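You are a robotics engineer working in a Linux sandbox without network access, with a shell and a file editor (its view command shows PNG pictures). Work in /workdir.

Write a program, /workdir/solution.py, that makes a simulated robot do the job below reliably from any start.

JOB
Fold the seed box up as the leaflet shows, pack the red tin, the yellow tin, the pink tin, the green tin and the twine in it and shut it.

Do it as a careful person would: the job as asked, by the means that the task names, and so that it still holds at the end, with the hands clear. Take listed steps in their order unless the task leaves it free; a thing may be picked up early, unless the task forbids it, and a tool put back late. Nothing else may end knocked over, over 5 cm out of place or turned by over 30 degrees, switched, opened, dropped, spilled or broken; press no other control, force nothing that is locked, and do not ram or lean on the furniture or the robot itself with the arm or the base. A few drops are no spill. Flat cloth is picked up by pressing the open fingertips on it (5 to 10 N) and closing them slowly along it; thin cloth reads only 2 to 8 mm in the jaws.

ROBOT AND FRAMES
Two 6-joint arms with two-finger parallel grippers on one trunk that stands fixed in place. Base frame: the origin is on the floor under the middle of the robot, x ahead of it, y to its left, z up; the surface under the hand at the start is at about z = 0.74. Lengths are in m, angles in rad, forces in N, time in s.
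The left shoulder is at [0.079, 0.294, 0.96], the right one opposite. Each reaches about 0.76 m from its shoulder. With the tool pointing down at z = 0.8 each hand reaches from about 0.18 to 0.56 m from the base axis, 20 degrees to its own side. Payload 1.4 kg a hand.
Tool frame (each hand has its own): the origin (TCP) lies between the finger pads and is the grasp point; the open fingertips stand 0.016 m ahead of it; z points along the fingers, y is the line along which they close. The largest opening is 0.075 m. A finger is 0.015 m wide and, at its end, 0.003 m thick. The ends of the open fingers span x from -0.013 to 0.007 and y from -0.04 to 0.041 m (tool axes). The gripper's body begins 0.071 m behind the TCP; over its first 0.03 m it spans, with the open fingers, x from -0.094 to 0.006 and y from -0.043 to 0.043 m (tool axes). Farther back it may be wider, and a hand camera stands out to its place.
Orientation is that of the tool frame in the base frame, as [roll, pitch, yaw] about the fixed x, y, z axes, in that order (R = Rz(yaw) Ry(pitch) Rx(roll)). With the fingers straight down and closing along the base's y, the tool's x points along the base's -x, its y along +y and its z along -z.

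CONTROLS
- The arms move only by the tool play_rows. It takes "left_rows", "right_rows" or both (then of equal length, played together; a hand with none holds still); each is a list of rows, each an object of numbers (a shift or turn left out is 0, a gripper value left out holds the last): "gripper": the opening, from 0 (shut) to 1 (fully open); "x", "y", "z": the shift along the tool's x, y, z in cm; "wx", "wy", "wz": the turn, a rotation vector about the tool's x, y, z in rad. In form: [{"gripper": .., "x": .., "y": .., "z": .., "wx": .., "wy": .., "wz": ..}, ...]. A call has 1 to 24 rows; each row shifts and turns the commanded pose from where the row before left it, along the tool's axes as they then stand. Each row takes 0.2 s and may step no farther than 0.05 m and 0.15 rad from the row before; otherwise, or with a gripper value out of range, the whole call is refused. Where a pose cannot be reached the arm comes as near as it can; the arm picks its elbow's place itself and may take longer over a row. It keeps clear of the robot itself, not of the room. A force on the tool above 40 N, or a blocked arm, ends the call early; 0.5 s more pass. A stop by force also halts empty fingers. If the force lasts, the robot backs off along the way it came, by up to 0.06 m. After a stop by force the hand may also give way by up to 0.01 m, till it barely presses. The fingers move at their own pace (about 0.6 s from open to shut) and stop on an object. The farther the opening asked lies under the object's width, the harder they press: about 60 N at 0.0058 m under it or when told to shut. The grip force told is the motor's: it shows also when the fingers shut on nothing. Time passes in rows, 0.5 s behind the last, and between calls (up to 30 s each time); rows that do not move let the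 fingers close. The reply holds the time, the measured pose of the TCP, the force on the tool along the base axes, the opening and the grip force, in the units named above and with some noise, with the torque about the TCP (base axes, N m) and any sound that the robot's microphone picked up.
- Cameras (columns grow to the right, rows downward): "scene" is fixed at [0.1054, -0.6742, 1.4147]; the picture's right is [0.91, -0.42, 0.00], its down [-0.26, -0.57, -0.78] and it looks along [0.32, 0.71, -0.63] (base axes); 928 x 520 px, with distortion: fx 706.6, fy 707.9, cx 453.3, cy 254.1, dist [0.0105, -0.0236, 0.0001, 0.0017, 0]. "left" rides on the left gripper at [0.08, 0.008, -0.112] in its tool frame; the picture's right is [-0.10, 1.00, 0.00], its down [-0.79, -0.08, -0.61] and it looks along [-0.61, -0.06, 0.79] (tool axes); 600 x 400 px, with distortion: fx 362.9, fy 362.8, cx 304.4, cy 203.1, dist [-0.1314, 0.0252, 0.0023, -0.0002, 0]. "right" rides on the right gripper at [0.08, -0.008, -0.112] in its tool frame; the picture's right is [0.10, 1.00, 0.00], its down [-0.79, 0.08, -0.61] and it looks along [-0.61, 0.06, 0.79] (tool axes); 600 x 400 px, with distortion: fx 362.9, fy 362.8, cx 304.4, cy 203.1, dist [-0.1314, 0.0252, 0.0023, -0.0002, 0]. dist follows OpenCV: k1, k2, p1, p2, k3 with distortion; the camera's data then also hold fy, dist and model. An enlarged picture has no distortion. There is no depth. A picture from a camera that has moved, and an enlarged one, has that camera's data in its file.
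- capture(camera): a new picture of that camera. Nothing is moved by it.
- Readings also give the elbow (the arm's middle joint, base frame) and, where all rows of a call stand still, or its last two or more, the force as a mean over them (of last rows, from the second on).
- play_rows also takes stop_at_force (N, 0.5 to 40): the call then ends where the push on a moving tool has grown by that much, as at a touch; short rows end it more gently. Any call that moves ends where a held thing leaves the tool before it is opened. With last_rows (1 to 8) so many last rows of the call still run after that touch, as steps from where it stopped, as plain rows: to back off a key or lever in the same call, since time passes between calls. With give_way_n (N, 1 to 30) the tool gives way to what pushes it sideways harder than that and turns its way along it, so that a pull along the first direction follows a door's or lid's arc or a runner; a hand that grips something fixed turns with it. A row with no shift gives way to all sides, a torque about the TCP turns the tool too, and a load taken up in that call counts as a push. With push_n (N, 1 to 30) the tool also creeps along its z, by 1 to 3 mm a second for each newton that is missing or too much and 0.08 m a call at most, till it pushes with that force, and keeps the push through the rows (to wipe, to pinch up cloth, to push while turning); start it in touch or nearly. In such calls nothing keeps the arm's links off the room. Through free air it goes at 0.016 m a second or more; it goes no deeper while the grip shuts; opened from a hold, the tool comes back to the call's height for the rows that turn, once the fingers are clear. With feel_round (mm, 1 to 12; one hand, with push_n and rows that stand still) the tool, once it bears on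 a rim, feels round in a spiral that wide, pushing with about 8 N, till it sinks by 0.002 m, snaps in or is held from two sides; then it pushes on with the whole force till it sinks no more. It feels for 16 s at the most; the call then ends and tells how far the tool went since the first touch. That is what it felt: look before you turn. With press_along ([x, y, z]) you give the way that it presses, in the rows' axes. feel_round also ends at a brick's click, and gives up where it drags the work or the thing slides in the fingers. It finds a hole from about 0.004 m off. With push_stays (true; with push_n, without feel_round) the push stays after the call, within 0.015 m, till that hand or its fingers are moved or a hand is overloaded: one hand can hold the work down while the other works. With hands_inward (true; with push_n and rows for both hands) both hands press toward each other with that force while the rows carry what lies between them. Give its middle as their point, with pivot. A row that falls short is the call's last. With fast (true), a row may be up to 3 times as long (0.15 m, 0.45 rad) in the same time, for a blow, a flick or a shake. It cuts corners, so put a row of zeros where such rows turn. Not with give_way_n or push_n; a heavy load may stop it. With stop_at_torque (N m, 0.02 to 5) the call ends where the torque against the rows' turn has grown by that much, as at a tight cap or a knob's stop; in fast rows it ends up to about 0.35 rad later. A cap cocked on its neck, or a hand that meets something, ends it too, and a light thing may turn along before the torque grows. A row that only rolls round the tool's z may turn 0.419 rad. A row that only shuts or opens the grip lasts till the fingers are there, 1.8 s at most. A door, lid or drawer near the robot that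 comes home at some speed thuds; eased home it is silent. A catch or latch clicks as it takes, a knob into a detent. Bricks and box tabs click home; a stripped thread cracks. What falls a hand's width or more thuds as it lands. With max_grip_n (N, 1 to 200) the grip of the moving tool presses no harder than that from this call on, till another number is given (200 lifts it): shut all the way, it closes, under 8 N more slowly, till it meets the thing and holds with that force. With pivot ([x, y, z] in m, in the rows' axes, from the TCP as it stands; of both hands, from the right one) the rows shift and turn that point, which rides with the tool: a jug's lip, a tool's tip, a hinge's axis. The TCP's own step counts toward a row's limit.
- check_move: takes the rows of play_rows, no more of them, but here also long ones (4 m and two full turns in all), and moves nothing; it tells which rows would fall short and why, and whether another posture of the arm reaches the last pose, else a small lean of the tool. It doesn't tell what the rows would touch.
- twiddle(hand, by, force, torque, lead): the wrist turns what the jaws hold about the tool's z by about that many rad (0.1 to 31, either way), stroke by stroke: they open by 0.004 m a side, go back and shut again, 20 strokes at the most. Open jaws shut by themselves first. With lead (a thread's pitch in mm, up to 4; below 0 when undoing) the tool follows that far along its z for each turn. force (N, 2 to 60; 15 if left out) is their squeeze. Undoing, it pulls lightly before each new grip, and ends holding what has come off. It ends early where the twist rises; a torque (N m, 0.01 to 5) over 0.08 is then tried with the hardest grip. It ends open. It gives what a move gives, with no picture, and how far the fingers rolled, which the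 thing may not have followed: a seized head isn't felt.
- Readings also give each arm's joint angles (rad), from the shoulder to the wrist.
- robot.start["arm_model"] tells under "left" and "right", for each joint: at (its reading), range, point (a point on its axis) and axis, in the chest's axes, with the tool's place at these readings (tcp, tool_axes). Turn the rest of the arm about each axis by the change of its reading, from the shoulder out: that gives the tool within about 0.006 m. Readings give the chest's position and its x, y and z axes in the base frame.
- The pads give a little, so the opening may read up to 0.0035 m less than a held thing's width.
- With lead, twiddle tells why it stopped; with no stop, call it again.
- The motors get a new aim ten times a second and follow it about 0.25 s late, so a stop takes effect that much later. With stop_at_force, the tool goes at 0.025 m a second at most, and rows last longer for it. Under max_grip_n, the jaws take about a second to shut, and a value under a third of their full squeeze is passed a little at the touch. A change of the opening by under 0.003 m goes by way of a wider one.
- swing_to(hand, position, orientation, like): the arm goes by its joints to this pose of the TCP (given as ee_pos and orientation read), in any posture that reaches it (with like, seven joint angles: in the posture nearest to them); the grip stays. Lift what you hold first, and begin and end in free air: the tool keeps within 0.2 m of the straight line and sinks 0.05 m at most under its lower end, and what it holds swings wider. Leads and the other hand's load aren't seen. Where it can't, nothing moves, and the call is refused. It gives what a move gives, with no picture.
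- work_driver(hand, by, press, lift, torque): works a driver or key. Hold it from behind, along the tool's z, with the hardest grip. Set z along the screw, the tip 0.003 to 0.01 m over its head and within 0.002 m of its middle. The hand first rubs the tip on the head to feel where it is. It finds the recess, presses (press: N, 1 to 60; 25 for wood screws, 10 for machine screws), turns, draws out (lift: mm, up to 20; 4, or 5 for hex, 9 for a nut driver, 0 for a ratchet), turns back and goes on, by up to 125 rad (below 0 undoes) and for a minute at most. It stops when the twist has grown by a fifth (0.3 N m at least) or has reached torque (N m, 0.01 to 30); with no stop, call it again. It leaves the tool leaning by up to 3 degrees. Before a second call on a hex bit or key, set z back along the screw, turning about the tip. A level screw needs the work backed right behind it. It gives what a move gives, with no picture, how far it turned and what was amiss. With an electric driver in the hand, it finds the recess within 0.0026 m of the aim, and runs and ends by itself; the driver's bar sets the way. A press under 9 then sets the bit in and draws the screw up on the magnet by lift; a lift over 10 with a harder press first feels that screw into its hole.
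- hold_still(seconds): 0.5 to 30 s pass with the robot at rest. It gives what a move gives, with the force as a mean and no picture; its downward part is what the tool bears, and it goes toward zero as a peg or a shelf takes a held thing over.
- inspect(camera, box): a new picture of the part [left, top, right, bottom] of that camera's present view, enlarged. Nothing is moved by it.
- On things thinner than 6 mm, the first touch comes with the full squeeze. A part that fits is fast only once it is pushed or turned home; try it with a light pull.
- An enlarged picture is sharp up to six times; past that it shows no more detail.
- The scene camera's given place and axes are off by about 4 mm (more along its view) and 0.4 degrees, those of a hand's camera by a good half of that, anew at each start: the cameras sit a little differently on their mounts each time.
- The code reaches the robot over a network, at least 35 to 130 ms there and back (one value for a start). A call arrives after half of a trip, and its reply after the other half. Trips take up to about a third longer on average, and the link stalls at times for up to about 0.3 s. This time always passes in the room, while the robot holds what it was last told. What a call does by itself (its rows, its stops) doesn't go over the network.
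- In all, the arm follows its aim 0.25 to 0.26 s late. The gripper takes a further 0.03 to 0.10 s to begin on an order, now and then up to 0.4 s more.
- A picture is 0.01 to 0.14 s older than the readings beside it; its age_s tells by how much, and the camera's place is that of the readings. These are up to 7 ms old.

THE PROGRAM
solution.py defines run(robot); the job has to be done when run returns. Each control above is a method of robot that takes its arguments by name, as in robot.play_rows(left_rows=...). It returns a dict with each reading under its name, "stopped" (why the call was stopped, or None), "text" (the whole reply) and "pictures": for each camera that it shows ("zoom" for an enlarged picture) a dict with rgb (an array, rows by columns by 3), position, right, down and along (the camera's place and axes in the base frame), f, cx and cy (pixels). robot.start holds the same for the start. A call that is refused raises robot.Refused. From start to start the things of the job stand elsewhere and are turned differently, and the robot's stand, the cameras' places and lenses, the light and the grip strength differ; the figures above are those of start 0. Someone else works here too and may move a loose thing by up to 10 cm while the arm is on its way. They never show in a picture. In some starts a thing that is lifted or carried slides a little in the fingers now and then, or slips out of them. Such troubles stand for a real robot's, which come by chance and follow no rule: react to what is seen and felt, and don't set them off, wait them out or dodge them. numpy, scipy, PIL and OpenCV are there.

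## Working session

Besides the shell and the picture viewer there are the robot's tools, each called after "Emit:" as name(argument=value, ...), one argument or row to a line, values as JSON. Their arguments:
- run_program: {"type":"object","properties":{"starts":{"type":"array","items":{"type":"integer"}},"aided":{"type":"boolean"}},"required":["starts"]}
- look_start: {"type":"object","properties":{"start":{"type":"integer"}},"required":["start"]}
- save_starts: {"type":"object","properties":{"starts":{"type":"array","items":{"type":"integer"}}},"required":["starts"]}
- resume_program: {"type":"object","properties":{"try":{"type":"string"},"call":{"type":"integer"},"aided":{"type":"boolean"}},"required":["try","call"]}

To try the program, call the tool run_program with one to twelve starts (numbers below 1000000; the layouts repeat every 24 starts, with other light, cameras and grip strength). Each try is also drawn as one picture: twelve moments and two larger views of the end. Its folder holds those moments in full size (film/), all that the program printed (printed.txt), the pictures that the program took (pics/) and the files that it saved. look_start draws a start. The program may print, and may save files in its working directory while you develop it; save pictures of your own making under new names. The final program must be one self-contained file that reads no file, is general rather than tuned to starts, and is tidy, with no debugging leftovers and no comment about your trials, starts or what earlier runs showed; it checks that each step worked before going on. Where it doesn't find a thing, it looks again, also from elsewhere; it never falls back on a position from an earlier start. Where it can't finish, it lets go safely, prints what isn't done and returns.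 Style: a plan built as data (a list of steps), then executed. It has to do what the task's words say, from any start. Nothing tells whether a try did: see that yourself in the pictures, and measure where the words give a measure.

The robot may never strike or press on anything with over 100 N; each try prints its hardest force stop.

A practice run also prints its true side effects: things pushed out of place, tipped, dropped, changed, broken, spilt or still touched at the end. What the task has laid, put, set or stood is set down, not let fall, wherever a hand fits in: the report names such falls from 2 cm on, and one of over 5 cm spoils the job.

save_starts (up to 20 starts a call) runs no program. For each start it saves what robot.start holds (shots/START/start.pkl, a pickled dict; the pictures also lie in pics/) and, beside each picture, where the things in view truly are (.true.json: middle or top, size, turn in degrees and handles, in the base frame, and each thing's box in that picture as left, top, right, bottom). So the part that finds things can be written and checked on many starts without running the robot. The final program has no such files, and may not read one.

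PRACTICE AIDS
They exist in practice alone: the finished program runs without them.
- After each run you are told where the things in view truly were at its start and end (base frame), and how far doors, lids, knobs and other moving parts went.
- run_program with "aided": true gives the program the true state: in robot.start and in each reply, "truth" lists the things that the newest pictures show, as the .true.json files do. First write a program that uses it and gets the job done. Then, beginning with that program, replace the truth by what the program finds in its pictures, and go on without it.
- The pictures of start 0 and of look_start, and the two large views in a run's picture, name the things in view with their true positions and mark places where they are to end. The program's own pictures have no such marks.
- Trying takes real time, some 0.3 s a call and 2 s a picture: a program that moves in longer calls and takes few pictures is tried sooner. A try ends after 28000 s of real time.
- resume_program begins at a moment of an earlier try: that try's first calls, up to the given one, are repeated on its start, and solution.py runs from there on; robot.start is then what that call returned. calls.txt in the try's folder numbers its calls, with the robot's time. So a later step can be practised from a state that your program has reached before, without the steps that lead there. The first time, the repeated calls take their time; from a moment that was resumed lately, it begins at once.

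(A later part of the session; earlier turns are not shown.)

```bash
cd /workdir; cat dev/box.py dev/mot.py dev/dbg.py dev/d1.py dev/mk dev/lg
```

```text
# The blank in its own frame (mm): u across it (far side positive), v toward the front wall, w up.
CARD = 0.003
MID = TABLE + CARD / 2


def mirrored(points):
    return [(-u, v) for u, v in points]


def both_halves(points):
    return points + mirrored(points)[::-1]


def make_panels():
    panels = {
        'floor': (None, (0, 0), (1, 0), both_halves([(96.5, -76.5), (96.5, 76.5)])),
        'front': ('floor', (0, 76.6), (1, 0), both_halves([(97, 76.6), (97, 127.8)])),
        'top': ('front', (0, 127.8), (1, 0), both_halves([(93.5, 127.8), (93.5, 134.2)])),
        'inner': ('top', (0, 134.2), (1, 0), both_halves([(93.5, 134.2), (91.5, 184)])),
        'back': ('floor', (0, -76.6), (-1, 0), both_halves([(97, -127.8), (97, -76.6)])),
        'lid': ('back', (0, -127.8), (-1, 0), both_halves([(92.5, -271), (92.5, -127.8)])),
        'flap': ('lid', (0, -271), (-1, 0), both_halves([(74, -314.5), (86, -271)])),
    }
    ear = [(100, 73.3), (146, 73.3), (146, 114), (137, 132), (100, 132)]
    wing = [(92.5, -265), (134.5, -249), (134.5, -182), (123, -159), (109, -141.5), (92.5, -133.5)]
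    for s, name in ((1, 'far'), (-1, 'near')):
        def put(points, t=1):
            return [(s * u, t * v) for u, v in points][::s * t]
        side = name + ' side'
        panels[side] = ('floor', (96.5 * s, 0), (0, -s), put([(96.5, -73.3), (148, -73.3), (148, 73.3), (96.5, 73.3)]))
        panels[name + ' front ear'] = (side, (0, 73.3), (1, 0), put(ear))
        panels[name + ' back ear'] = (side, (0, -73.3), (-1, 0), put(ear, -1))
        panels[name + ' wing'] = ('lid', (92.5 * s, 0), (0, -s), put(wing))
    return {k: (parent, np.array([*p, 0]) / 1000, np.array([*a, 0.0]), np.array(outline, float) / 1000)
            for k, (parent, p, a, outline) in panels.items()}


PANELS = make_panels()


def panel_frames(T, angles):
    """The place of each panel's flat coordinates, for a box at T with these fold angles (rad)."""
    frames = {}
    for name, (parent, point, axis, _) in PANELS.items():
        if parent is None:
            frames[name] = T
        else:
            R = rot(axis, angles.get(name, 0.0))
            frames[name] = frames[parent] @ pose(R, point - R @ point)
    return frames


def box_frame(x, y, yaw):
    return pose(rz(yaw), [x, y, MID])


def moved(box, change):
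    return box @ box_frame(*change) @ pose(np.eye(3), [0, 0, -MID])


def yaw_of(T):
    return np.arctan2(T[1, 0], T[0, 0])
DOWN = np.diag([-1.0, 1.0, -1.0])
OPEN = 0.075
FRICTION = np.array([4.5, 13.5, 8.0, 4.5, 7.5, 7.5]) / 1000
STIFFNESS = np.array([80.0, 80.0, 80.0, 10.0, 10.0, 10.0])
PLAY = 0.0022
MOST_LEAD = 0.2
# An arm's errors: joint zeros, shift and tilt of its mount, shift and turn of its camera.
ERROR_SPREAD = np.array([0.035] * 6 + [0.01, 0.005, 0.004] + [0.01] * 2 + [0.0015] * 3 + [0.004] * 3)


class Trouble(Exception):
    pass


def attitude(yaw, pitch=0.0, roll=0.0):
    """Fingers down, pitched away from the camera, rolled along the closing line, then turned (degrees)."""
    y, p, r = np.radians([yaw, pitch, roll])
    return rz(y) @ rx(r) @ ry(-p) @ DOWN


def at_tip(R, tip):
    return pose(R, np.asarray(tip) - R @ TIP)


def between(A, B, s):
    R = A[:3, :3] @ from_rotvec(s * rotvec(A[:3, :3].T @ B[:3, :3]))
    return at_tip(R, (1 - s) * apply(A, TIP) + s * apply(B, TIP))


def read_pose(hand, reading):
    return pose(Rot.from_euler('xyz', reading[hand + '_orientation']).as_matrix(), reading[hand + '_ee_pos'])


def mount(hand, error):
    R = from_rotvec([error[9], error[10], 0.0])
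    return pose(R, SHOULDER[hand] - R @ SHOULDER[hand] + error[6:9])


def wrist_sag(hand, q):
    points, axes, T = chain(hand, q)
    torque = np.sum(np.cross(apply(T, [-0.035, 0, -0.11]) - points, [0, 0, -9.0]) * axes, 1)
    return np.tanh(torque / 0.05) * [0, 0, 0, 0.004, 0.002, 0.004]


def true_pose(hand, q, side, error):
    return mount(hand, error) @ forward(hand, q + error[:6] + wrist_sag(hand, q) - PLAY * side)


class Key:
    """Where a hand is to be: tool pose, opening (m), and the force (N, base axes) that a point of it is to push with."""

    def __init__(self, T, grip=None, push=(0, 0, 0), point=TIP, speed=0.15, by_joints=False, rest=0):
        self.T, self.grip, self.push, self.point = T, grip, np.array(push, float), np.array(point, float)
        self.speed, self.by_joints, self.rest = speed, by_joints, rest


class Arm:
    def __init__(self, hand, reading):
        self.hand = hand
        self.error = np.zeros(17)
        self.side, self.bias, self.push = np.zeros(6), np.zeros(6), np.zeros(3)
        self.point, self.in_doubt = TIP, False
        self.sent = read_pose(hand, reading)
        self.read(reading)
        self.aim = self.q.copy()
        self.grip = self.width

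    def read(self, reading):
        self.q = solve_joints(self.hand, read_pose(self.hand, reading))[0]
        self.width = reading[self.hand + '_gripper_width']
        self.force = np.array(reading.get(self.hand + '_mean force', reading[self.hand + '_contact_force']))

    def restart(self, reading):
        self.sent, self.aim, self.push, self.bias = read_pose(self.hand, reading), self.q.copy(), np.zeros(3), np.zeros(6)
        self.in_doubt = True

    @property
    def T(self):
        return true_pose(self.hand, self.q, self.side, self.error)

    @property
    def tip(self):
        return apply(self.T, TIP)

    @property
    def goal(self):
        return true_pose(self.hand, self.aim, self.side, self.error)

    def needed(self):
        """The push that would bring the fingertips to their goal against what holds them now."""
        J = jacobian(self.hand, self.q, self.point)[:3]
        return self.push + np.linalg.solve(J / STIFFNESS @ J.T, apply(self.goal, self.point) - apply(self.T, self.point))

    def joints(self, T):
        q, room = solve_joints(self.hand, inverse(mount(self.hand, self.error)) @ T)
        q = q - self.error[:6]
        return q - wrist_sag(self.hand, q), min(room + 0.03, np.min(q - Q_LOW), np.min(Q_HIGH - q))

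    def share(self, q, push, point):
        """How much of a push the soft joints can give before the arm counts as blocked."""
        return MOST_LEAD / max(MOST_LEAD, np.abs(jacobian(self.hand, q, point)[:3].T @ push / STIFFNESS).max())

    def row(self, q, push, grip):
        """The row that leads the joints to q, allowing for their friction and for the push."""
        self.side = np.clip(self.side + (q - self.aim - PLAY * self.side) / 0.004, -1, 1)
        self.aim, self.push = q + PLAY * self.side, push * self.share(q, push, self.point)
        lead = jacobian(self.hand, q, self.point)[:3].T @ self.push / STIFFNESS
        command = np.clip(self.aim + FRICTION * self.side + self.bias + lead, Q_LOW + 0.005, Q_HIGH - 0.005)
        T = forward(self.hand, command)
        step = inverse(self.sent) @ T
        shift, turn = step[:3, 3], rotvec(step[:3, :3])
        share = min(1.0, 0.0495 / max(np.linalg.norm(shift), 1e-9), 0.149 / max(np.linalg.norm(turn), 1e-9))
        self.sent = self.sent @ pose(from_rotvec(turn * share), shift * share)
        row = dict(zip(('x', 'y', 'z', 'wx', 'wy', 'wz'), map(float, np.r_[100 * shift, turn] * share)))
        if grip is not None and abs(grip - self.grip) > 1e-6:
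            self.grip = grip
            row['gripper'] = float(np.clip(grip / OPEN, 0, 1))
        return row


class Hands:
    def __init__(self, robot):
        self.robot = robot
        self.reading, self.heard = robot.start, ''
        self.arm = {h: Arm(h, robot.start) for h in HANDS}

    def __getitem__(self, hand):
        return self.arm[hand]

    def take(self, reply):
        self.reading = reply
        self.heard += ''.join(line for line in reply['text'].split('\n') if line.startswith('heard'))
        for arm in self.arm.values():
            arm.read(reply)

    def play(self, rows, **options):
        count = len(next(iter(rows.values())))
        for k in range(0, count, 24):
            reply = self.robot.play_rows(**{h + '_rows': r[k:k + 24] for h, r in rows.items()}, **options)
            self.take(reply)
            if reply['stopped'] or 'short by' in reply['text']:
                for arm in self.arm.values():
                    arm.restart(reply)
                raise Trouble(reply['stopped'] or [line for line in reply['text'].split('\n') if 'short by' in line][0])

    def move(self, paths, **options):
        """Leads each hand through its keys; the hands pass their n-th keys together."""
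        for hand, path in paths.items():
            if min(self[hand].joints(key.T)[1] for key in path) < -0.01:
                raise Trouble(f'a pose is out of the {hand} arm\'s reach')
        rows = {h: [] for h in paths}
        for n in range(max(map(len, paths.values()))):
            keys = {h: path[min(n, len(path) - 1)] for h, path in paths.items()}
            legs = {h: self.leg(self[h], key) for h, key in keys.items()}
            count = max(c for c, _ in legs.values())
            rest = max(key.rest for key in keys.values())
            for h, key in keys.items():
                arm, grip, push, point = self[h], self[h].grip, self[h].push, self[h].point
                for k in range(count + rest):
                    s = min(1.0, (k + 1) / count)
                    width = None if key.grip is None else grip + s * (key.grip - grip)
                    if width is not None and s < 1 and min(abs(width - arm.grip), abs(width - key.grip)) < 0.0035:
                        width = None
                    arm.point = point + s * (key.point - point)
                    rows[h].append(arm.row(legs[h][1](s), push + s * (key.push - push), width))
        self.play(rows, **options)

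    def travel(self, hand, way):
        arm = self[hand]
        arm.bias = np.zeros(6)
        self.move({hand: [Key(true_pose(hand, q, 0, arm.error), speed=0.2, by_joints=True) for q in way]})
        if arm.in_doubt:
            arm.sent, arm.in_doubt = forward(hand, arm.q + FRICTION * arm.side), False
            self.move({hand: [Key(arm.goal, rest=1)]})

    @staticmethod
    def leg(arm, key):
        A, start = arm.goal, arm.aim - PLAY * arm.side
        end = arm.joints(key.T)[0]

        def joints(s):
            return start + s * (end - start) if key.by_joints else arm.joints(between(A, key.T, s))[0]
        poses = [forward(arm.hand, joints(s)) for s in np.linspace(0, 1, 5)]
        way = 4 * max(np.linalg.norm(P[:3, 3] - Q[:3, 3]) for P, Q in zip(poses, poses[1:]))
        turn = 4 * max(np.linalg.norm(rotvec(P[:3, :3].T @ Q[:3, :3])) for P, Q in zip(poses, poses[1:]))
        return max(1, int(np.ceil(max(way / min(0.2 * key.speed, 0.042), turn / min(1.6 * key.speed, 0.13)) - 0.05))), joints

    def settle(self, hands, within=0.0012, tries=3):
        """Works off what the joints' friction has left of the way; only for hands that touch nothing."""
        for _ in range(tries):
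            rows = {}
            for arm in map(self.arm.get, hands):
                if np.linalg.norm(apply(arm.goal, TIP) - arm.tip) > within:
                    miss, side = arm.aim - arm.q, arm.side.copy()
                    turned = (miss * side < 0) & (np.abs(miss) > 0.003)
                    arm.bias = np.clip(arm.bias + np.where(turned, 0.6, 1.0) * miss, -0.03, 0.03)
                    target = arm.aim - PLAY * side
                    arm.side = np.where(turned, np.sign(miss), side)
                    arm.aim = target + PLAY * arm.side
                    rows[arm.hand] = [arm.row(target, arm.push, None)]
            if not rows:
                break
            self.play(rows)
import pickle, time, builtins, os, glob, traceback
TRIES=1; DEV=True; GAUGE=100.0
_LOG=open('log.txt','w')
def print(*a,**k): builtins.print(*a,file=_LOG,flush=True)
np.set_printoptions(precision=1, suppress=True, linewidth=200)
NAMES={'left side':'far side','right side':'near side','left front ear':'far front ear','left back ear':'far back ear','right front ear':'near front ear','right back ear':'near back ear','front wall':'front','wall top':'top','inner wall':'inner','back wall':'back','lid':'lid','lid flap':'flap','left lid wing':'far wing','right lid wing':'near wing'}
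short=lambda n:n if ' ' not in n else ''.join(w[0] for w in n.split()).upper()
LAST={}
def true_folds(r): return {NAMES[t['name'][9:]]:t['now'] for t in r.get('truth') or [] if t['name'].startswith('seed box') and t['name'][9:] in NAMES}
def true_box(r):
    b={t['name']:t for t in r.get('truth') or []}.get('seed box')
    return None if b is None else box_frame(b['centre'][0],b['centre'][1],np.radians(b['yaw']-180))
def tr(r):
    out=[]; b={t['name']:t for t in r.get('truth') or []}.get('seed box')
    if b:
        s=f"box {b['centre'][0]*1000:.0f} {b['centre'][1]*1000:.0f} {b['yaw']%360-180:.0f}"+(f" tilt {b['tilt']}" if b['tilt'] else '')
        if LAST.get('box')!=s: out.append(s); LAST['box']=s
    for n,a in true_folds(r).items():
        if abs(LAST.get(n,0)-a)>1.0: out.append(f"{short(n)}={a:.0f}"); LAST[n]=a
    return ' '.join(out)
def rep(J,h,label=''):
    H=J.hands; B=J.world.box; a=H[h]; t=apply(inverse(B)@a.T,a.point)*1000; g=apply(inverse(B)@a.goal,a.point)*1000
    f=lambda v:' '.join(f'{x:.0f}' for x in v).replace('-0 ','0 ')
    print(f"[{H.reading['time_s']:.0f}]{label} {h[0].upper()} {f(t)} e {f(t-g)} w{a.width*1000:.0f} n {f(B[:3,:3].T@a.needed())} |",tr(H.reading),*[l for l in H.reading['text'].split('\n') if 'click' in l or 'thud' in l])
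def keep(E,view,reply):
    E.reply=reply; v=copy.copy(view); n=len(glob.glob('v*.pkl'))
    pickle.dump(dict(view=vars(v),box=E.world.box,fold=dict(E.world.fold),true_box=true_box(reply),true_fold=true_folds(reply),truth=reply.get('truth'),time=E.hands.reading['time_s'],errors={h:E.hands[h].error for h in HANDS}),open(f'v{n:03}.pkl','wb'))
def snap(J,r=0.22,c=(0,0,0.03)):
    v=SCENE[0]; p=apply(J.world.box,c); u=v.project(p); k=r*v.f[0]/np.linalg.norm(p-v.T[:3,3])
    J.robot.inspect(camera='scene',box=[int(max(0,u[0]-k)),int(max(0,u[1]-k*.56)),int(min(927,u[0]+k)),int(min(519,u[1]+k*.56))])
SCENE=[]
def true_look(J,hand,*a,**k):
    J.eyes.picture(hand); r=J.eyes.reply
    J.world.fold.update(true_folds(r))
    if true_box(r) is not None: J.world.box=true_box(r)
    print('look',tr(r))
def pk(o):
    if type(o).__name__ in('Hold','Crease'): return {'__c':type(o).__name__,'v':vars(o)}
    if isinstance(o,tuple): return tuple(map(pk,o))
    return o
def unpk(o):
    if isinstance(o,dict) and '__c' in o:
        n=object.__new__(globals()[o['__c']]); vars(n).update(o['v']); return n
    if isinstance(o,tuple): return tuple(map(unpk,o))
    return o
class Counted:
    def __init__(s,robot,n=0): s.r=robot; s.n=n; s.start=robot.start; s.Refused=robot.Refused
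    def __getattr__(s,k):
        def f(**a): s.n+=1; return getattr(s.r,k)(**a)
        return f
def dev_run(robot,plan,until=99):
    here=os.path.basename(os.getcwd()); st=here.split('start')[-1]; first=0; t=robot.start['time_s']; R=Counted(robot)
    if t>0:
        def key(p): return abs(float(p.split('_')[-1][:-4])-t)
        best=min(sorted(glob.glob(f'/workdir/runs/*_start{st}/ck_*.pkl'))[::-1],key=key); c=pickle.load(open(best,'rb')); print('resume',best,t)
        R.start=c['start']; R.n=c['n']; J=Job(R); first=c['step']
        for h in HANDS: vars(J.hands[h]).update(c['arms'][h])
        vars(J.world).update(c['world']); vars(J).update({k:unpk(v) for k,v in c['job'].items()}); J.hands.take(robot.start)
    else: J=Job(R)
    SCENE.append(View(R.start['pictures']['scene']))
    for k,(title,step,*args) in enumerate(plan):
        if k<first or k>=until: continue
        print('==',k,title); t0=time.process_time()
        for attempt in range(TRIES):
            try:
                if attempt: J.withdraw(); J.look('left')
                getattr(J,step)(*args); break
            except Trouble as e: print('TROUBLE',str(e)[:200],'|',tr(J.hands.reading))
            except Exception: print(traceback.format_exc()[-700:]); return
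        else: return
        J.hands.take(R.hold_still(seconds=0.5))
        job={k:pk(v) for k,v in vars(J).items() if k not in('robot','hands','world','router','eyes')}
        pickle.dump(dict(start=R.start,n=R.n,step=k+1,arms={h:vars(J.hands[h]) for h in HANDS},world=vars(J.world),job=job),open(f"ck_{k+1}_{J.hands.reading['time_s']}.pkl",'wb'))
        print(f"-- call {R.n} t {J.hands.reading['time_s']:.0f} cpu {time.process_time()-t0:.0f}")
Job.look=true_look
def _place(J):
    y=J.world.box[1,3]; J.drag(box_frame(.36,.085 if y<.1 else .26 if y>.2 else .17,0))
Job.place=_place
PLAN=[('survey','survey'),('far side','side','far side'),('place','place'),('near side','side','near side')]+[(n,'ear',n) for n in('far front ear','near front ear','far back ear','near back ear')]+[('front','front'),('roll','roll'),('far wing','wing','far wing'),('near wing','wing','near wing'),('flap','flap')]
def run(robot): dev_run(robot,PLAN)
#!/bin/bash
cd /workdir/dev; for f in kin cam box mot world flat eyes job dbg "$@"; do cat $f.py; echo; echo; done > ../solution.py; python3 -m py_compile ../solution.py
#!/bin/bash
# lg RUN starts... (F=pattern to start from, N=lines, A=1 all lines)
r=$1; shift; for s in "$@"; do echo "## $s"; sed -n "/${F:-.}/,\$p" /workdir/runs/${r}_start$s/log.txt | if [ -z "$A" ]; then grep -v "^\[.*| $\|^look $"; else cat; fi | cut -c1-200 | head -${N:-90}; done
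```

```bash
cd /workdir; cat dev/kin.py dev/cam.py dev/world.py
```

```text
import copy
from itertools import product
import numpy as np
from scipy.spatial.distance import cdist
from scipy.spatial.transform import Rotation as Rot

HANDS = ('left', 'right')
TABLE = 0.74
UP = np.array([0.0, 0.0, 1.0])
TIP = np.array([0.0, 0.0, 0.016])


def other_hand(hand):
    return HANDS[hand == 'left']


def unit(v):
    v = np.asarray(v, float)
    return v / np.linalg.norm(v)


def rot(axis, angle):
    x, y, z = axis
    k = np.array([[0, -z, y], [z, 0, -x], [-y, x, 0.0]])
    return np.eye(3) + np.sin(angle) * k + (1 - np.cos(angle)) * k @ k


def rx(a):
    c, s = np.cos(a), np.sin(a)
    return np.array([[1, 0, 0], [0, c, -s], [0, s, c]])


def ry(a):
    c, s = np.cos(a), np.sin(a)
    return np.array([[c, 0, s], [0, 1, 0], [-s, 0, c]])


def rz(a):
    c, s = np.cos(a), np.sin(a)
    return np.array([[c, -s, 0], [s, c, 0], [0, 0, 1]])


def rotvec(R):
    return Rot.from_matrix(R).as_rotvec()


def from_rotvec(w):
    a = np.linalg.norm(w)
    return np.eye(3) if a < 1e-12 else rot(np.asarray(w) / a, a)


def pose(R, p):
    T = np.eye(4)
    T[:3, :3], T[:3, 3] = R, p
    return T


def inverse(T):
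    return pose(T[:3, :3].T, -T[:3, :3].T @ T[:3, 3])


def apply(T, p):
    return np.asarray(p) @ T[:3, :3].T + T[:3, 3]


SHOULDER = {'left': np.array([0.06, 0.3, 0.96]), 'right': np.array([0.06, -0.3, 0.96])}
UPPER, FORE, WRIST = 0.264, np.array([0.245, 0.0, 0.06]), 0.074
HAND = np.array([0.1663, 0.0, -0.044])
Q_LOW = np.array([-2.58, -1.536, -1.536, -1.536, -1.536, -2.059])
Q_HIGH = np.array([2.58, 2.059, 1.483, 1.536, 1.536, 2.059])


def read_joints(hand, reading):
    q = np.array(reading[hand + '_joint angles'], float)[[0, 1, 3, 4, 5, 6]] - [0, 0, np.pi / 2, 0, np.pi / 2, 0]
    return q * ([-1, 1, 1, 1, 1, -1] if hand == 'left' else [1, 1, 1, 1, -1, 1])


def chain(hand, q):
    R0 = rz(q[0])
    p1 = SHOULDER[hand] + R0[:, 0] * 0.02
    R1 = R0 @ ry(q[1])
    p2 = p1 + R1[:, 2] * UPPER
    R2 = R1 @ ry(q[2])
    p3 = p2 + R2 @ FORE
    R3 = R2 @ ry(q[3])
    p4 = p3 + R3[:, 0] * WRIST
    R4 = R3 @ rz(q[4])
    R5 = R4 @ rx(q[5])
    points = np.array([SHOULDER[hand], p1, p2, p3, p4, p4])
    axes = np.array([UP, R0[:, 1], R0[:, 1], R0[:, 1], R3[:, 2], R4[:, 0]])
    return points, axes, pose(R5 @ ry(np.pi / 2), p4 + R5 @ HAND)


def forward(hand, q):
    return chain(hand, q)[2]


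def jacobian(hand, q, tool_point=np.zeros(3)):
    points, axes, T = chain(hand, q)
    return np.vstack([np.cross(axes, apply(T, tool_point) - points).T, axes.T])


def solve_joints(hand, T):
    R5 = T[:3, :3] @ ry(-np.pi / 2)
    w = T[:3, 3] - R5 @ HAND - SHOULDER[hand]
    q0 = np.arctan2(w[1], w[0])
    M = rz(-q0) @ R5
    pitch = np.arctan2(-M[2, 0], M[0, 0])
    q4 = np.arcsin(np.clip(M[1, 0], -1, 1))
    N = rz(-q4) @ ry(-pitch) @ M
    r = np.hypot(w[0], w[1]) - 0.02 - WRIST * np.cos(pitch)
    z = w[2] + WRIST * np.sin(pitch)
    fore = np.hypot(FORE[0], FORE[2])
    c = (r * r + z * z - UPPER ** 2 - fore ** 2) / (2 * UPPER * fore)
    bend = np.arccos(np.clip(c, -1, 1))
    q1 = np.arctan2(r, z) - np.arctan2(fore * np.sin(bend), UPPER + fore * np.cos(bend))
    q2 = bend - np.arctan2(FORE[0], FORE[2])
    q = np.array([q0, q1, q2, pitch - q1 - q2, q4, np.arctan2(N[2, 1], N[1, 1])])
    room = min(np.min(q - Q_LOW), np.min(Q_HIGH - q), 8 * (UPPER + fore - np.hypot(r, z)) - 0.05)
    return q, room
import cv2


class View:
    """A picture with the place and lens of the camera that took it."""

    def __init__(self, picture, T=None):
        self.rgb = picture['rgb']
        R = np.array([picture['right'], picture['down'], picture['along']], float).T
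        self.T = pose(Rot.from_matrix(R).as_matrix(), picture['position']) if T is None else T
        self.f = np.array([picture['f'], picture.get('fy', picture['f'])])
        self.c = np.array([picture['cx'], picture['cy']])
        self.dist = np.array(picture.get('dist', np.zeros(5)), float)
        self.size = np.array(self.rgb.shape[1::-1])

    def lens(self, q):
        z = np.maximum(q[..., 2], 1e-3)
        x, y = q[..., 0] / z, q[..., 1] / z
        k1, k2, p1, p2, k3 = self.dist
        r2 = np.minimum(x * x + y * y, 2.0)
        k = 1 + r2 * (k1 + r2 * (k2 + r2 * k3))
        xd = x * k + 2 * p1 * x * y + p2 * (r2 + 2 * x * x)
        yd = y * k + 2 * p2 * x * y + p1 * (r2 + 2 * y * y)
        return np.stack([xd, yd], -1) * self.f + self.c

    def project(self, points):
        return self.lens(apply(inverse(self.T), points))

    def rays(self, pixels):
        K = np.array([[self.f[0], 0, self.c[0]], [0, self.f[1], self.c[1]], [0, 0, 1]])
        stop = (cv2.TERM_CRITERIA_COUNT, 20, 0)
        xy = cv2.undistortPointsIter(np.asarray(pixels, float).reshape(-1, 1, 2), K, self.dist, None, None, stop)[:, 0]
        return np.c_[xy, np.ones(len(xy))] @ self.T[:3, :3].T

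    def on_level(self, pixels, z):
        d = self.rays(pixels)
        return self.T[:3, 3] + d * ((z - self.T[2, 3]) / d[:, 2:])
def make_hand():
    """Balls (x, y, z, radius; tool frame, m) that cover the hand's body, and those of a finger from its pad outward."""
    body = [(x, y, -72, 15) for x in (-80, -56, -32, -8) for y in (-32, -11, 11, 32)]
    body += [(-44, 0, z, 33) for z in (-100, -130, -160)] + [(x, 0, -123, 11) for x in range(0, 70, 16)] + [(86, 0, -121, 22)]
    levels = ((13.5, -7, 2.5), (6, -14, 3), (-3, -22, 4), (-13, -31, 6), (-24, -42, 8), (-37, -56, 11), (-52, -90, 12))
    finger = [(x, r, z, r) for z, edge, r in levels for x in np.linspace(6 - r, edge + r, 4)]
    return np.array(body) / 1000, np.array(finger) / 1000


BODY, FINGER = make_hand()
FINGER_BALLS = 2 * len(FINGER)
ROOM = 0.012


def balls(arm, q, width):
    """Centres and radii of balls that cover an arm: fingers first, then the hand's body, then the links."""
    points, _, T = chain(arm.hand, q + arm.error[:6])
    finger = FINGER + [0, width / 2, 0, 0]
    hand = np.vstack([finger, finger * [1, -1, 1, 1], BODY])
    links = [points[k] + s * (points[k + 1] - points[k]) for k in (1, 2) for s in np.linspace(0.2, 1, 5)] + [points[4]]
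    centres = np.vstack([apply(T, hand[:, :3]), links])
    return apply(mount(arm.hand, arm.error), centres), np.r_[hand[:, 3], [0.05] * 5 + [0.044] * 5 + [0.04]]


def gap_between(first, second):
    return np.min(cdist(first[0], second[0]) - first[1][:, None] - second[1])


def gap_between_arms(first, second):
    """The room between two arms, less the distance that the robot itself keeps round its links."""
    links = first[1][:, None] > 0.035, second[1] > 0.035
    return np.min(cdist(first[0], second[0]) - first[1][:, None] - second[1] - np.where(links[0] | links[1], 0.05, 0.005))


def make_edges(outline):
    along = np.roll(outline, -1, 0) - outline
    normals = np.c_[along[:, 1], -along[:, 0]] / np.linalg.norm(along, axis=1)[:, None]
    return normals, np.sum(normals * outline, 1)


EDGES = {name: make_edges(panel[3]) for name, panel in PANELS.items()}


def beyond_outline(name, points):
    normals, offsets = EDGES[name]
    return np.max(points[..., :2] @ normals.T - offsets, -1)


class World:
    """What is known of the box and of what else stands on the table."""

    def __init__(self):
        self.box = None
        self.fold = dict.fromkeys(PANELS, 0.0)
        self.clutter = np.zeros((0, 4))

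    def frames(self, **changes):
        return panel_frames(self.box, {k: np.radians(changes.get(k, a)) for k, a in self.fold.items()})

    def gap_to_box(self, shape, frames):
        centres, radii = shape
        gap = 1.0
        for name, F in frames.items():
            local = apply(inverse(F), centres)
            gap = min(gap, np.min(np.hypot(np.maximum(beyond_outline(name, local), 0), local[:, 2]) - radii))
        return gap - CARD / 2

    def gap_to_room(self, shape):
        centres, radii = shape
        plate = np.hypot(np.maximum(centres[:, 0] - 0.16, 0), np.maximum(centres[:, 2] - 0.85, 0)) - radii
        table = (centres[:, 2] - radii)[FINGER_BALLS:] - TABLE
        gap = min(plate.min(), table.min())
        return min(gap, gap_between(shape, (self.clutter[:, :3], self.clutter[:, 3]))) if len(self.clutter) else gap


def resting_joints(hand):
    return np.array([0.7 if hand == 'left' else -0.5, 0.05, 0.05, 1.3, 0.0, 0.0])


class Router:
    """Finds ways through free air for the arms."""

    def __init__(self, hands, world):
        self.hands, self.world = hands, world

    def gap(self, arm, q, frames, other):
        shape = balls(arm, q, arm.width)
        return min(self.world.gap_to_box(shape, frames), self.world.gap_to_room(shape), gap_between_arms(shape, other),
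                   np.min(shape[0][:, 2] - shape[1]) - TABLE)

    def way(self, hand, start, end, other_joints):
        """Joint places that lead an arm from start to end, clear of everything; None if none is found."""
        arm, partner = self.hands[hand], self.hands[other_hand(hand)]
        frames, other = self.world.frames(), balls(partner, other_joints, partner.width)
        ends = [(forward(hand, q), self.gap(arm, q, frames, other)) for q in (start, end)]
        if gap_between_arms(balls(arm, end, arm.width), other) < 0:
            return None

        def free(a, b):
            for s in sorted(np.linspace(0, 1, 3 + int(np.abs((b - a) * [3, 3, 3, 2, 2, 1]).max() / 0.08)), key=lambda s: abs(s - 0.5)):
                q = a + s * (b - a)
                place = forward(hand, q)[:3, 3]
                need = min([0.03] + [gap - 0.002 + 0.15 * np.linalg.norm(place - T[:3, 3]) for T, gap in ends])
                if self.gap(arm, q, frames, other) < need:
                    return False
            return True

        def raised(q, height):
            T = forward(hand, q)
            inward = (SHOULDER[hand] - T[:3, 3]) * [1, 1, 0]
            for share in (0, 0.1, 0.2):
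                joints, room = solve_joints(hand, pose(T[:3, :3], T[:3, 3] + height * UP + share * inward))
                if room > 0:
                    return joints
            return q
        if free(start, end):
            return [end]
        lifts = [(raised(start, h), raised(end, h)) for h in (0.04, 0.09, 0.16)]
        for a, b in lifts:
            for places in ([b], [a], [a, b]):
                if all(map(free, [start] + places, places + [end])):
                    return places + [end]
        outs = [a for a, _ in lifts if free(start, a)][-1:]
        ins = [b for _, b in lifts if free(b, end)][-1:]
        chance = np.random.default_rng(0)
        for n in range(80):
            via = (start + end) / 2 + chance.random() * (resting_joints(hand) - (start + end) / 2) + chance.normal(0, 0.3, 6)
            via = np.clip(via, Q_LOW + 0.2, Q_HIGH - 0.2)
            if solve_joints(hand, forward(hand, via))[1] > 0.1 and self.gap(arm, via, frames, other) > 0.03:
                a, b = (outs if n % 2 else []), (ins if n % 4 < 2 else [])
                if free(([start] + a)[-1], via) and free(via, (b + [end])[0]):
                    return a + [via] + b + [end]
        return None

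    def go(self, **targets):
        """Brings hands to poses (None: to rest), one after the other; a hand without a target steps aside if need be."""
        goals = {h: resting_joints(h) if T is None else self.hands[h].joints(T)[0] for h, T in targets.items()}
        moves = list(goals.items())
        rests = [(h, resting_joints(h)) for h in HANDS]
        orders = [moves, moves[::-1]] + [[r] + m for r in rests for m in (moves, moves[::-1])] + [rests + moves, rests[::-1] + moves]
        for order in orders:
            places, legs = {h: self.hands[h].aim for h in HANDS}, []
            for hand, q in order:
                if np.abs(q - places[hand]).max() > 0.01:
                    legs.append((hand, self.way(hand, places[hand], q, places[other_hand(hand)])))
                    places[hand] = q
                    if legs[-1][1] is None:
                        break
            else:
                for hand, way in legs:
                    self.hands.travel(hand, way)
                return
        raise Trouble('no free way for the arms')
```

```bash
cd /workdir; cat dev/flat.py dev/eyes.py; cat dev/mon.py dev/sub.py dev/dv.py; cat dev/p5.py
```

```text
from scipy import ndimage as ndi
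from scipy.optimize import least_squares


def make_marks():
    """Points on the flat blank's dark lines (creases, slits, slots) and on its outline, with their normals."""
    lines = [((-30, 76.6), (30, 76.6)), ((-84, -271), (84, -271))] + [((-90, v), (90, v)) for v in (-127.8, -76.6, 127.8, 134.2)]
    half = [((96.5, -70), (96.5, 70)), ((92.5, -138), (92.5, -262)), ((103, 73.3), (143, 73.3)), ((103, -73.3), (143, -73.3)),
            ((98.5, 80), (98.5, 125)), ((98.5, -80), (98.5, -125)), ((38, 70.2), (70, 70.2))]
    spans = [(np.array(a) / 1000, np.array(b) / 1000, False) for a, b in lines + half + [mirrored(line) for line in half]]
    outlines = [(1000 * panel[3]).astype(np.float32) for panel in PANELS.values()]
    for *_, outline in PANELS.values():
        for a, b in zip(outline, np.roll(outline, -1, 0)):
            beside = 1000 * (a + b) / 2 + 5 * unit(b - a)[::-1] * [1, -1]
            if np.linalg.norm(b - a) > 0.012 and all(cv2.pointPolygonTest(o, tuple(beside), False) < 0 for o in outlines):
                spans.append((a, b, True))
    marks = []
    for a, b, rim in spans:
        n, d = max(1, int(np.linalg.norm(b - a) / 0.008)), unit(b - a)
        marks += [[*(a + t * (b - a)), CARD / 2, d[1], -d[0], 0, rim] for t in (np.arange(n) + 0.5) / n]
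    marks = np.array(marks)
    return marks[:, :3], marks[:, 3:6], marks[:, 6] > 0


MARKS, MARK_NORMALS, ON_RIM = make_marks()


def tones(rgb):
    """Log brightness, log warmth, and whether a pixel may be card or table."""
    log = np.log(rgb.astype(np.float32) + 4)
    light, warmth = log.mean(2), log[..., 0] - log[..., 2]
    bright = light > np.percentile(light, 60) - 0.3
    wooden = (warmth > 0.5 * np.median(warmth[bright])) & (light > np.median(light[bright]) - 0.9)
    wooden = cv2.morphologyEx(wooden.astype(np.uint8), cv2.MORPH_CLOSE, np.ones((7, 7)))
    return np.dstack([light, warmth, cv2.erode(wooden, np.ones((5, 5)))]).astype(np.float32)


def sample(view, image, points):
    pixels = view.project(points).astype(np.float32).reshape(len(points), -1, 2)
    found = cv2.remap(image, pixels[..., 0], pixels[..., 1], cv2.INTER_LINEAR)
    return found.reshape(points.shape[:-1] + image.shape[2:])


def search_blank(view):
    """The place of the flat blank that fits the picture best, from anywhere on the table."""
    cell, corner = 0.002, np.array([-0.25, -0.65])
    x, y = np.meshgrid(corner[0] + cell * np.arange(600), corner[1] + cell * np.arange(750), indexing='ij')
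    light, warmth, wooden = np.moveaxis(sample(view, tones(view.rgb), np.dstack([x, y, 0 * x + TABLE + CARD])), 2, 0)
    wooden = ndi.minimum_filter(wooden, 5) > 0.99
    xx, xy, yy = (ndi.gaussian_filter(light, 1.0, order=o) / 0.015 for o in ((2, 0), (1, 1), (0, 2)))
    gx, gy = (ndi.gaussian_filter(warmth, 1.0, order=o) / 0.03 for o in ((1, 0), (0, 1)))
    square = np.abs(MARK_NORMALS).max(1) > 0.99
    kinds, kind_of = np.unique(np.c_[np.where(ON_RIM[:, None], MARK_NORMALS, np.abs(MARK_NORMALS)), ON_RIM][square].round(),
                               axis=0, return_inverse=True)
    best = (-np.inf, None)
    for yaw in np.radians(np.arange(-60, 61, 2.5)):
        maps = []
        for *normal, rim in kinds:
            a, b, _ = rz(yaw) @ normal
            response = -(a * gx + b * gy) if rim else a * a * xx + 2 * a * b * xy + b * b * yy
            maps.append(cv2.blur(cv2.dilate(np.tanh(response).astype(np.float32), np.ones((4, 4))) - 0.3, (3, 3)) * wooden)
        cells = np.round(MARKS[square] @ rz(yaw).T / cell).astype(int)
        score = sum(maps[k][200 + i:420 + i, 200 + j:550 + j] for k, (i, j, _) in zip(kind_of.ravel(), cells))
        if score.max() > best[0]:
            where = corner + cell * (np.array(np.unravel_index(score.argmax(), score.shape)) + 200)
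            best = (score.max(), box_frame(*where, yaw))
    return best[1]


def mark_responses(view, image, box, span):
    """How much the picture looks like each mark, at offsets across the mark."""
    step, pad = 0.0005, 12
    offsets = step * np.arange(-int(span / step) - pad, int(span / step) + pad + 1)
    along = np.cross(UP, MARK_NORMALS)[:, None, None] * np.linspace(-0.004, 0.004, 9)[:, None]
    strips = sample(view, image, apply(box, MARKS[:, None, None] + offsets[:, None, None] * MARK_NORMALS[:, None, None] + along))
    seen = ndi.minimum_filter1d(strips[..., 2].min(2), 13, axis=1) > 0.99
    ridge = ndi.gaussian_filter1d(strips[..., 0].mean(2), 3, axis=1, order=2) * 750
    edge = -ndi.gaussian_filter1d(strips[..., 1].mean(2), 2, axis=1, order=1) * 80
    return offsets[pad:-pad], (np.tanh(np.where(ON_RIM[:, None], edge, ridge)) * seen)[:, pad:-pad], seen[:, len(offsets) // 2]


def nearest_peaks(offsets, response, reach):
    """For each row the offset and height of the best peak near zero."""
    inner, before, after = response[:, 1:-1], response[:, :-2], response[:, 2:]
    peaks = np.where((inner >= before) & (inner >= after), inner, 0) * np.exp(-0.5 * (offsets[1:-1] / reach) ** 2)
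    at = np.arange(len(response)), peaks.argmax(1)
    a, b, c = before[at], inner[at], after[at]
    shift = np.clip(0.5 * (a - c) / np.minimum(a - 2 * b + c, -1e-6), -1, 1)
    return offsets[1:-1][at[1]] + shift * (offsets[1] - offsets[0]), np.where(peaks[at] > 0.02, b, 0)


def nudged(T, x):
    return T @ pose(from_rotvec(x[3:]), x[:3])


def place_camera(view, box):
    """The camera's pose in the flat blank's frame and its covariance, or None where the picture does not fit."""
    image, view = tones(view.rgb), copy.copy(view)
    offsets, response, _ = mark_responses(view, image, box, 0.05)
    response = ndi.gaussian_filter1d(ndi.maximum_filter1d(response, 7, axis=1), 2, axis=1)
    pivot = apply(inverse(box), view.on_level([[300, 100]], MID)[0])
    shifts = np.arange(-0.03, 0.031, 0.002)
    trials = np.stack(np.meshgrid(shifts, shifts, np.radians(np.arange(-7, 7.1))), -1).reshape(-1, 3)
    across = trials[:, :2] @ MARK_NORMALS[:, :2].T + trials[:, 2:] * np.cross(MARKS - pivot, MARK_NORMALS)[:, 2]
    index = np.clip(np.round((across - offsets[0]) / 0.0005).astype(int), 0, len(offsets) - 1)
    du, dv, turn = trials[response[np.arange(len(MARKS)), index].sum(1).argmax()]
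    first = inverse(pose(rz(turn), pivot - rz(turn) @ pivot + [du, dv, 0])) @ inverse(box) @ view.T
    x, prior = np.zeros(6), np.diag([0.02 ** -2] * 3 + [0.1 ** -2] * 3)
    for reach in (0.006, 0.004, 0.003, 0.002, 0.002, 0.0015, 0.0015):
        view.T = box @ nudged(first, x)
        offsets, response, seen = mark_responses(view, image, box, 0.012)
        found, height = nearest_peaks(offsets, response, 1.5 * reach)
        used = height > 0.3
        if used.sum() < 30:
            return None
        rays = view.rays(view.project(apply(box, MARKS[used] + found[used, None] * MARK_NORMALS[used]))) @ view.T[:3, :3]

        def misses(x):
            T = nudged(first, x)
            d = rays @ T[:3, :3].T
            return np.sum((T[:3, 3] + d * ((CARD / 2 - T[2, 3]) / d[:, 2:]) - MARKS[used]) * MARK_NORMALS[used], 1)
        for _ in range(4):
            miss = misses(x)
            J = np.array([(misses(x + 1e-5 * d) - miss) / 1e-5 for d in np.eye(6)]).T
            weight = height[used] / (1 + (2 * miss / reach) ** 2) ** 2 / 0.001 ** 2
            information = J.T @ (J * weight[:, None]) + prior
            x = x - np.linalg.solve(information, J.T @ (weight * miss) + prior @ x)
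    fitting = np.sum(np.abs(miss) < 0.001)
    if fitting < max(40, 0.5 * seen.sum(), 0.62 * used.sum()):
        return None
    return nudged(first, x), np.linalg.inv(information)


def camera_pose(hand, q, side, lens_mount, error):
    return nudged(true_pose(hand, q, side, error) @ lens_mount, error[11:])


def calibrate(shots, boxes):
    """Fits both arms' errors and the blank's places to the camera poses found over the flat blank."""
    roots = [np.linalg.cholesky(np.linalg.inv(0.5 * shot['spread'] + np.diag([0.0005] * 3 + [0.003] * 3) ** 2)).T for shot in shots]

    def unpack(x):
        return dict(zip(HANDS, x[:34].reshape(2, 17) * ERROR_SPREAD)), [moved(B, d / 100) for B, d in zip(boxes, x[34:].reshape(-1, 3))]

    def misses(x):
        errors, places = unpack(x)
        parts = [x[:34], x[34:] * (GAUGE if DEV else 0.01)]
        for shot, root in zip(shots, roots):
            gap = inverse(camera_pose(*shot['posture'], errors[shot['posture'][0]])) @ places[shot['box']] @ shot['camera']
            parts.append(root @ np.r_[gap[:3, 3], rotvec(gap[:3, :3])])
        return np.concatenate(parts)
    x = least_squares(misses, np.zeros(34 + 3 * len(boxes)), loss='soft_l1', f_scale=2, max_nfev=8).x
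    if DEV: print('  calibrate', (np.linalg.norm(misses(x)[34 + 3 * len(boxes):].reshape(-1, 6), axis=1)).round(1))
    return unpack(x)
class Eyes:
    """Takes pictures with the hands' cameras and keeps the world up to date from them."""

    def __init__(self, robot, hands, world, router):
        self.robot, self.hands, self.world, self.router = robot, hands, world, router
        self.mounts = {h: inverse(read_pose(h, robot.start)) @ View(robot.start['pictures'][h]).T for h in HANDS}

    def picture(self, hand):
        reply = self.robot.capture(camera=hand)
        arm, view = self.hands[hand], View(reply['pictures'][hand])
        view.posture = hand, solve_joints(hand, view.T @ inverse(self.mounts[hand]))[0], arm.side.copy(), self.mounts[hand]
        view.T = camera_pose(*view.posture, arm.error)
        view.hidden = [balls(a, a.q, a.width) for a in self.hands.arm.values()]
        if DEV: keep(self, view, reply)
        return view

    def viewpoint(self, hand, target, R, distance):
        """The tool pose from which the camera has the target in the free, upper half of its picture."""
        lens = self.mounts[hand]
        return pose(R, target - R @ apply(lens, distance * unit([0, -0.25, 1])))

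    def usable(self, hand, T, room=0.03):
        arm = self.hands[hand]
        q, reach = arm.joints(T)
        if reach < 0.1:
            return False
        shape = balls(arm, q, OPEN)
        return min(self.world.gap_to_room(shape), self.world.gap_to_box(shape, self.world.frames())) > room

    def spread_viewpoints(self, hand, count):
        """Views of the blank in postures as unlike each other as the arm allows."""
        chance, found = np.random.default_rng(1), []
        for _ in range(600):
            target = apply(self.world.box, [chance.uniform(-0.06, 0.06), chance.uniform(-0.2, 0.1), 0])
            R = attitude(chance.uniform(-130, 130), chance.uniform(-25, 20), chance.uniform(-25, 25))
            T = self.viewpoint(hand, target, R, chance.uniform(0.22, 0.3))
            q, reach = self.hands[hand].joints(T)
            if reach > 0.2 and T[2, 3] > TABLE + 0.12 and self.usable(hand, T):
                found.append((q, T))
        chosen = found[:1]
        while len(chosen) < min(count, len(found)):
            chosen.append(max(found, key=lambda f: min(np.linalg.norm((f[0] - c[0]) * [2, 2, 2, 1.5, 1.5, 0.6]) for c in chosen)))
        return [T for _, T in sorted(chosen, key=lambda c: c[0][5])]

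    def find_blank(self):
        places = [('left', 0.28, 0.1, 0), ('right', 0.28, -0.05, 0), ('left', 0.3, 0.25, 0), ('left', 0.35, 0.1, -60), ('right', 0.35, 0, 60)]
        for hand, x, y, yaw in places:
            self.router.go(**{hand: at_tip(attitude(yaw, -12), [x, y, 0.97]), other_hand(hand): None})
            view = self.picture(hand)
            box = search_blank(view)
            if place_camera(view, box):
                return box
        raise Trouble('the flat box was not found')

    def survey(self):
        """Finds the flat blank, and learns from pictures of it how the arms differ from their readings."""
        self.world.box = box_frame(0.33, 0.1, 0)
        self.world.box = self.find_blank()
        if DEV: self.world.box = true_box(self.robot.start)
        shots, boxes = [], [self.world.box]
        for hand in HANDS[::-1]:
            self.router.go(**{other_hand(hand): None})
            for T in self.spread_viewpoints(hand, 9):
                self.router.go(**{hand: T})
                view = self.picture(hand)
                placed = place_camera(view, boxes[-1])
                if placed:
                    shots.append(dict(posture=view.posture, box=len(boxes) - 1, camera=placed[0], spread=placed[1]))
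        errors, boxes = calibrate(shots, boxes)
        for hand in HANDS:
            self.hands[hand].error = errors[hand]
        self.world.box = boxes[-1]
        if DEV: print(len(shots), 'shots', {h: (1000 * e).round() for h, e in errors.items()})
import sys; sys.path.insert(0,'/workdir/dev')
from dv import *
run=sys.argv[1]; pat=sys.argv[2] if len(sys.argv)>2 else ''; a=int(sys.argv[3]) if len(sys.argv)>3 else 0; b=int(sys.argv[4]) if len(sys.argv)>4 else 99; cols=int(sys.argv[5]) if len(sys.argv)>5 else 3
fs=[f for f in sorted(glob.glob(f'/workdir/runs/{run}/pics/*.png')) if pat in os.path.basename(f) and not os.path.basename(f).startswith('000')][a:b]
ims=[]; W=1500//cols
for f in fs:
    im=np.array(Image.open(f).convert('RGB')); im=cv2.resize(im,(W,int(W*im.shape[0]/im.shape[1])),interpolation=cv2.INTER_AREA); cv2.putText(im,os.path.basename(f)[:-4],(3,14),0,0.5,(255,0,0),1); ims.append(im)
montage(ims,cols,'/tmp/a.png'); print(len(fs))
def sub(f,*pairs):
    f='/workdir/dev/'+f; s=open(f).read()
    for a,b in zip(pairs[::2],pairs[1::2]):
        assert a in s,(f,a); s=s.replace(a,b)
    open(f,'w').write(s)
def swap(f,start,end,new):
    f='/workdir/dev/'+f; s=open(f).read(); i=s.index(start); j=len(s) if end is None else s.index(end,i+1)
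    open(f,'w').write(s[:i]+new+s[j:])
import sys,os,json,pickle,glob
D='/workdir/dev/'
def load(*names,g=None):
    for n in names: exec(compile(open(D+n+'.py').read(),n+'.py','exec'),g)
load('kin','cam',g=globals())
from PIL import Image
np.set_printoptions(precision=4,suppress=True,linewidth=170)
def pic(path):
    d=json.load(open(path[:-4]+'.json')); d['rgb']=np.array(Image.open(path).convert('RGB')); return d
def start(i): return pickle.load(open(f'/workdir/shots/{i}/start.pkl','rb'))
def truth(i):
    T={}
    for c in ['scene','left','right']:
        for t in json.load(open(f'/workdir/shots/{i}/pics/000_{c}.true.json'))['things']: T[t['name']]=t
    return T
def ortho(v,T,x0,x1,y0,y1,res,z=0.0):
    xs=np.arange(x1,x0,-res); ys=np.arange(y1,y0,-res)
    P=np.stack(np.broadcast_arrays(xs[:,None],ys[None,:],z),-1)
    uv=v.project(apply(T,P)).astype(np.float32)
    return cv2.remap(v.rgb,uv[...,0],uv[...,1],cv2.INTER_CUBIC)
def montage(ims,cols,path,size=None):
    if size: ims=[cv2.resize(i,size,interpolation=cv2.INTER_AREA) for i in ims]
    h=max(i.shape[0] for i in ims); w=max(i.shape[1] for i in ims)
    rows=(len(ims)+cols-1)//cols; M=np.zeros((rows*h,cols*w,3),np.uint8)
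    for k,i in enumerate(ims): M[(k//cols)*h:(k//cols)*h+i.shape[0],(k%cols)*w:(k%cols)*w+i.shape[1]]=i
    Image.fromarray(M).save(path)
def scatter(series,w=320,h=240,title=''):
    im=np.full((h,w,3),255,np.uint8); X=np.concatenate([s[0] for s in series]); Y=np.concatenate([s[1] for s in series])
    x0,x1,y0,y1=X.min(),X.max()+1e-9,Y.min(),Y.max()+1e-9
    f=lambda x,y:(int(10+(x-x0)/(x1-x0)*(w-20)),int(h-10-(y-y0)/(y1-y0)*(h-30)))
    cv2.line(im,f(x0,0),f(x1,0),(180,180,180)); cv2.line(im,f(0,y0),f(0,y1),(180,180,180))
    for s,c in zip(series,[(255,0,0),(0,0,255),(0,150,0),(200,120,0),(0,0,0),(150,0,150)]*5):
        for x,y in zip(*s): cv2.circle(im,f(x,y),2,c,-1)
    cv2.putText(im,f'{title} x {x0:.3g}..{x1:.3g} y {y0:.3g}..{y1:.3g}',(3,12),0,0.4,(0,0,0)); cv2.rectangle(im,(0,0),(w-1,h-1),(0,0,0))
    return im
def probe(self):
    hand='right'; arm=self.hands[hand]
    def k(pitch,h,f=0,pt=(-56,0,-37),**how): return key_in(self.world.box,attitude(90,pitch),(0,-85,47.5+h),pt,(0,0,-f),**how)
    def t(label,*keys,**o):
        try: self.hands.move({hand:list(keys)},**o)
        except Trouble as e: print('T',str(e)[:60])
        rep(self,hand,label)
    self.open_to(hand,75)
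    self.router.go(right=k(-15,70).T,left=None)
    self.look(hand)
    for p in (-15,-25):
        print(arm.joints(k(p,0).T)[1].round(2)*10)
        self.hands.move({hand:[k(p,25,speed=.1)]}); self.hands.settle([hand])
        for h in (12,6,0): t(f'h{h}',k(p,h,speed=.03))
        for f in (5,10,18): t(f'f{f}',k(p,0,f,rest=2))
        snap(self,0.12,(0,-.08,.04))
        t('up',k(p,0,0,rest=1),k(p,40))
Job.probe=probe
PLAN[8:]=[('probe','probe')]
```

```bash
cd /workdir; ls runs | tail -30; ls runs/040_start5 runs/040_start5/pics | head -70; ls pics | head -30; ls runs/002*/pics | head -20
```

```text
012_start5
013_start4
013_start5
014_start3
015_start5
016_start5
017_start5
018_start5
019_start5
020_start5
021_start5
022_start5
023_start5
024_start5
025_start5
026_start5
027_start5
028_start5
029_start5
030_start5
031_start5
032_start5
033_start5
034_start5
035_start5
036_start5
037_start5
038_start5
039_start5
040_start5
runs/040_start5:
calls.txt
ck_10_497.4.pkl
ck_11_562.7.pkl
ck_12_616.6.pkl
film
film.png
log.txt
pics
printed.txt
solution.py
v000.pkl
v001.pkl
v002.pkl
v003.pkl
v004.pkl
v005.pkl
v006.pkl
v007.pkl
v008.pkl
v009.pkl
v010.pkl
v011.pkl
v012.pkl
v013.pkl
v014.pkl

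runs/040_start5/pics:
300_left.json
300_left.png
331_left.json
331_left.png
340_right.json
340_right.png
355_right.json
355_right.png
377_right.json
377_right.png
383_right.json
383_right.png
396_right.json
396_right.png
413_right.json
413_right.png
419_right.json
419_right.png
432_right.json
432_right.png
443_right.json
443_right.png
453_right.json
453_right.png
463_right.json
463_right.png
474_right.json
474_right.png
484_right.json
484_right.png
000_left.json
000_left.png
000_right.json
000_right.png
000_scene.json
000_scene.png
001_zoom.json
001_zoom.png
002_zoom.json
002_zoom.png
003_zoom.json
003_zoom.png
004_zoom.json
004_zoom.png
005_zoom.json
005_zoom.png
006_zoom.json
006_zoom.png
```

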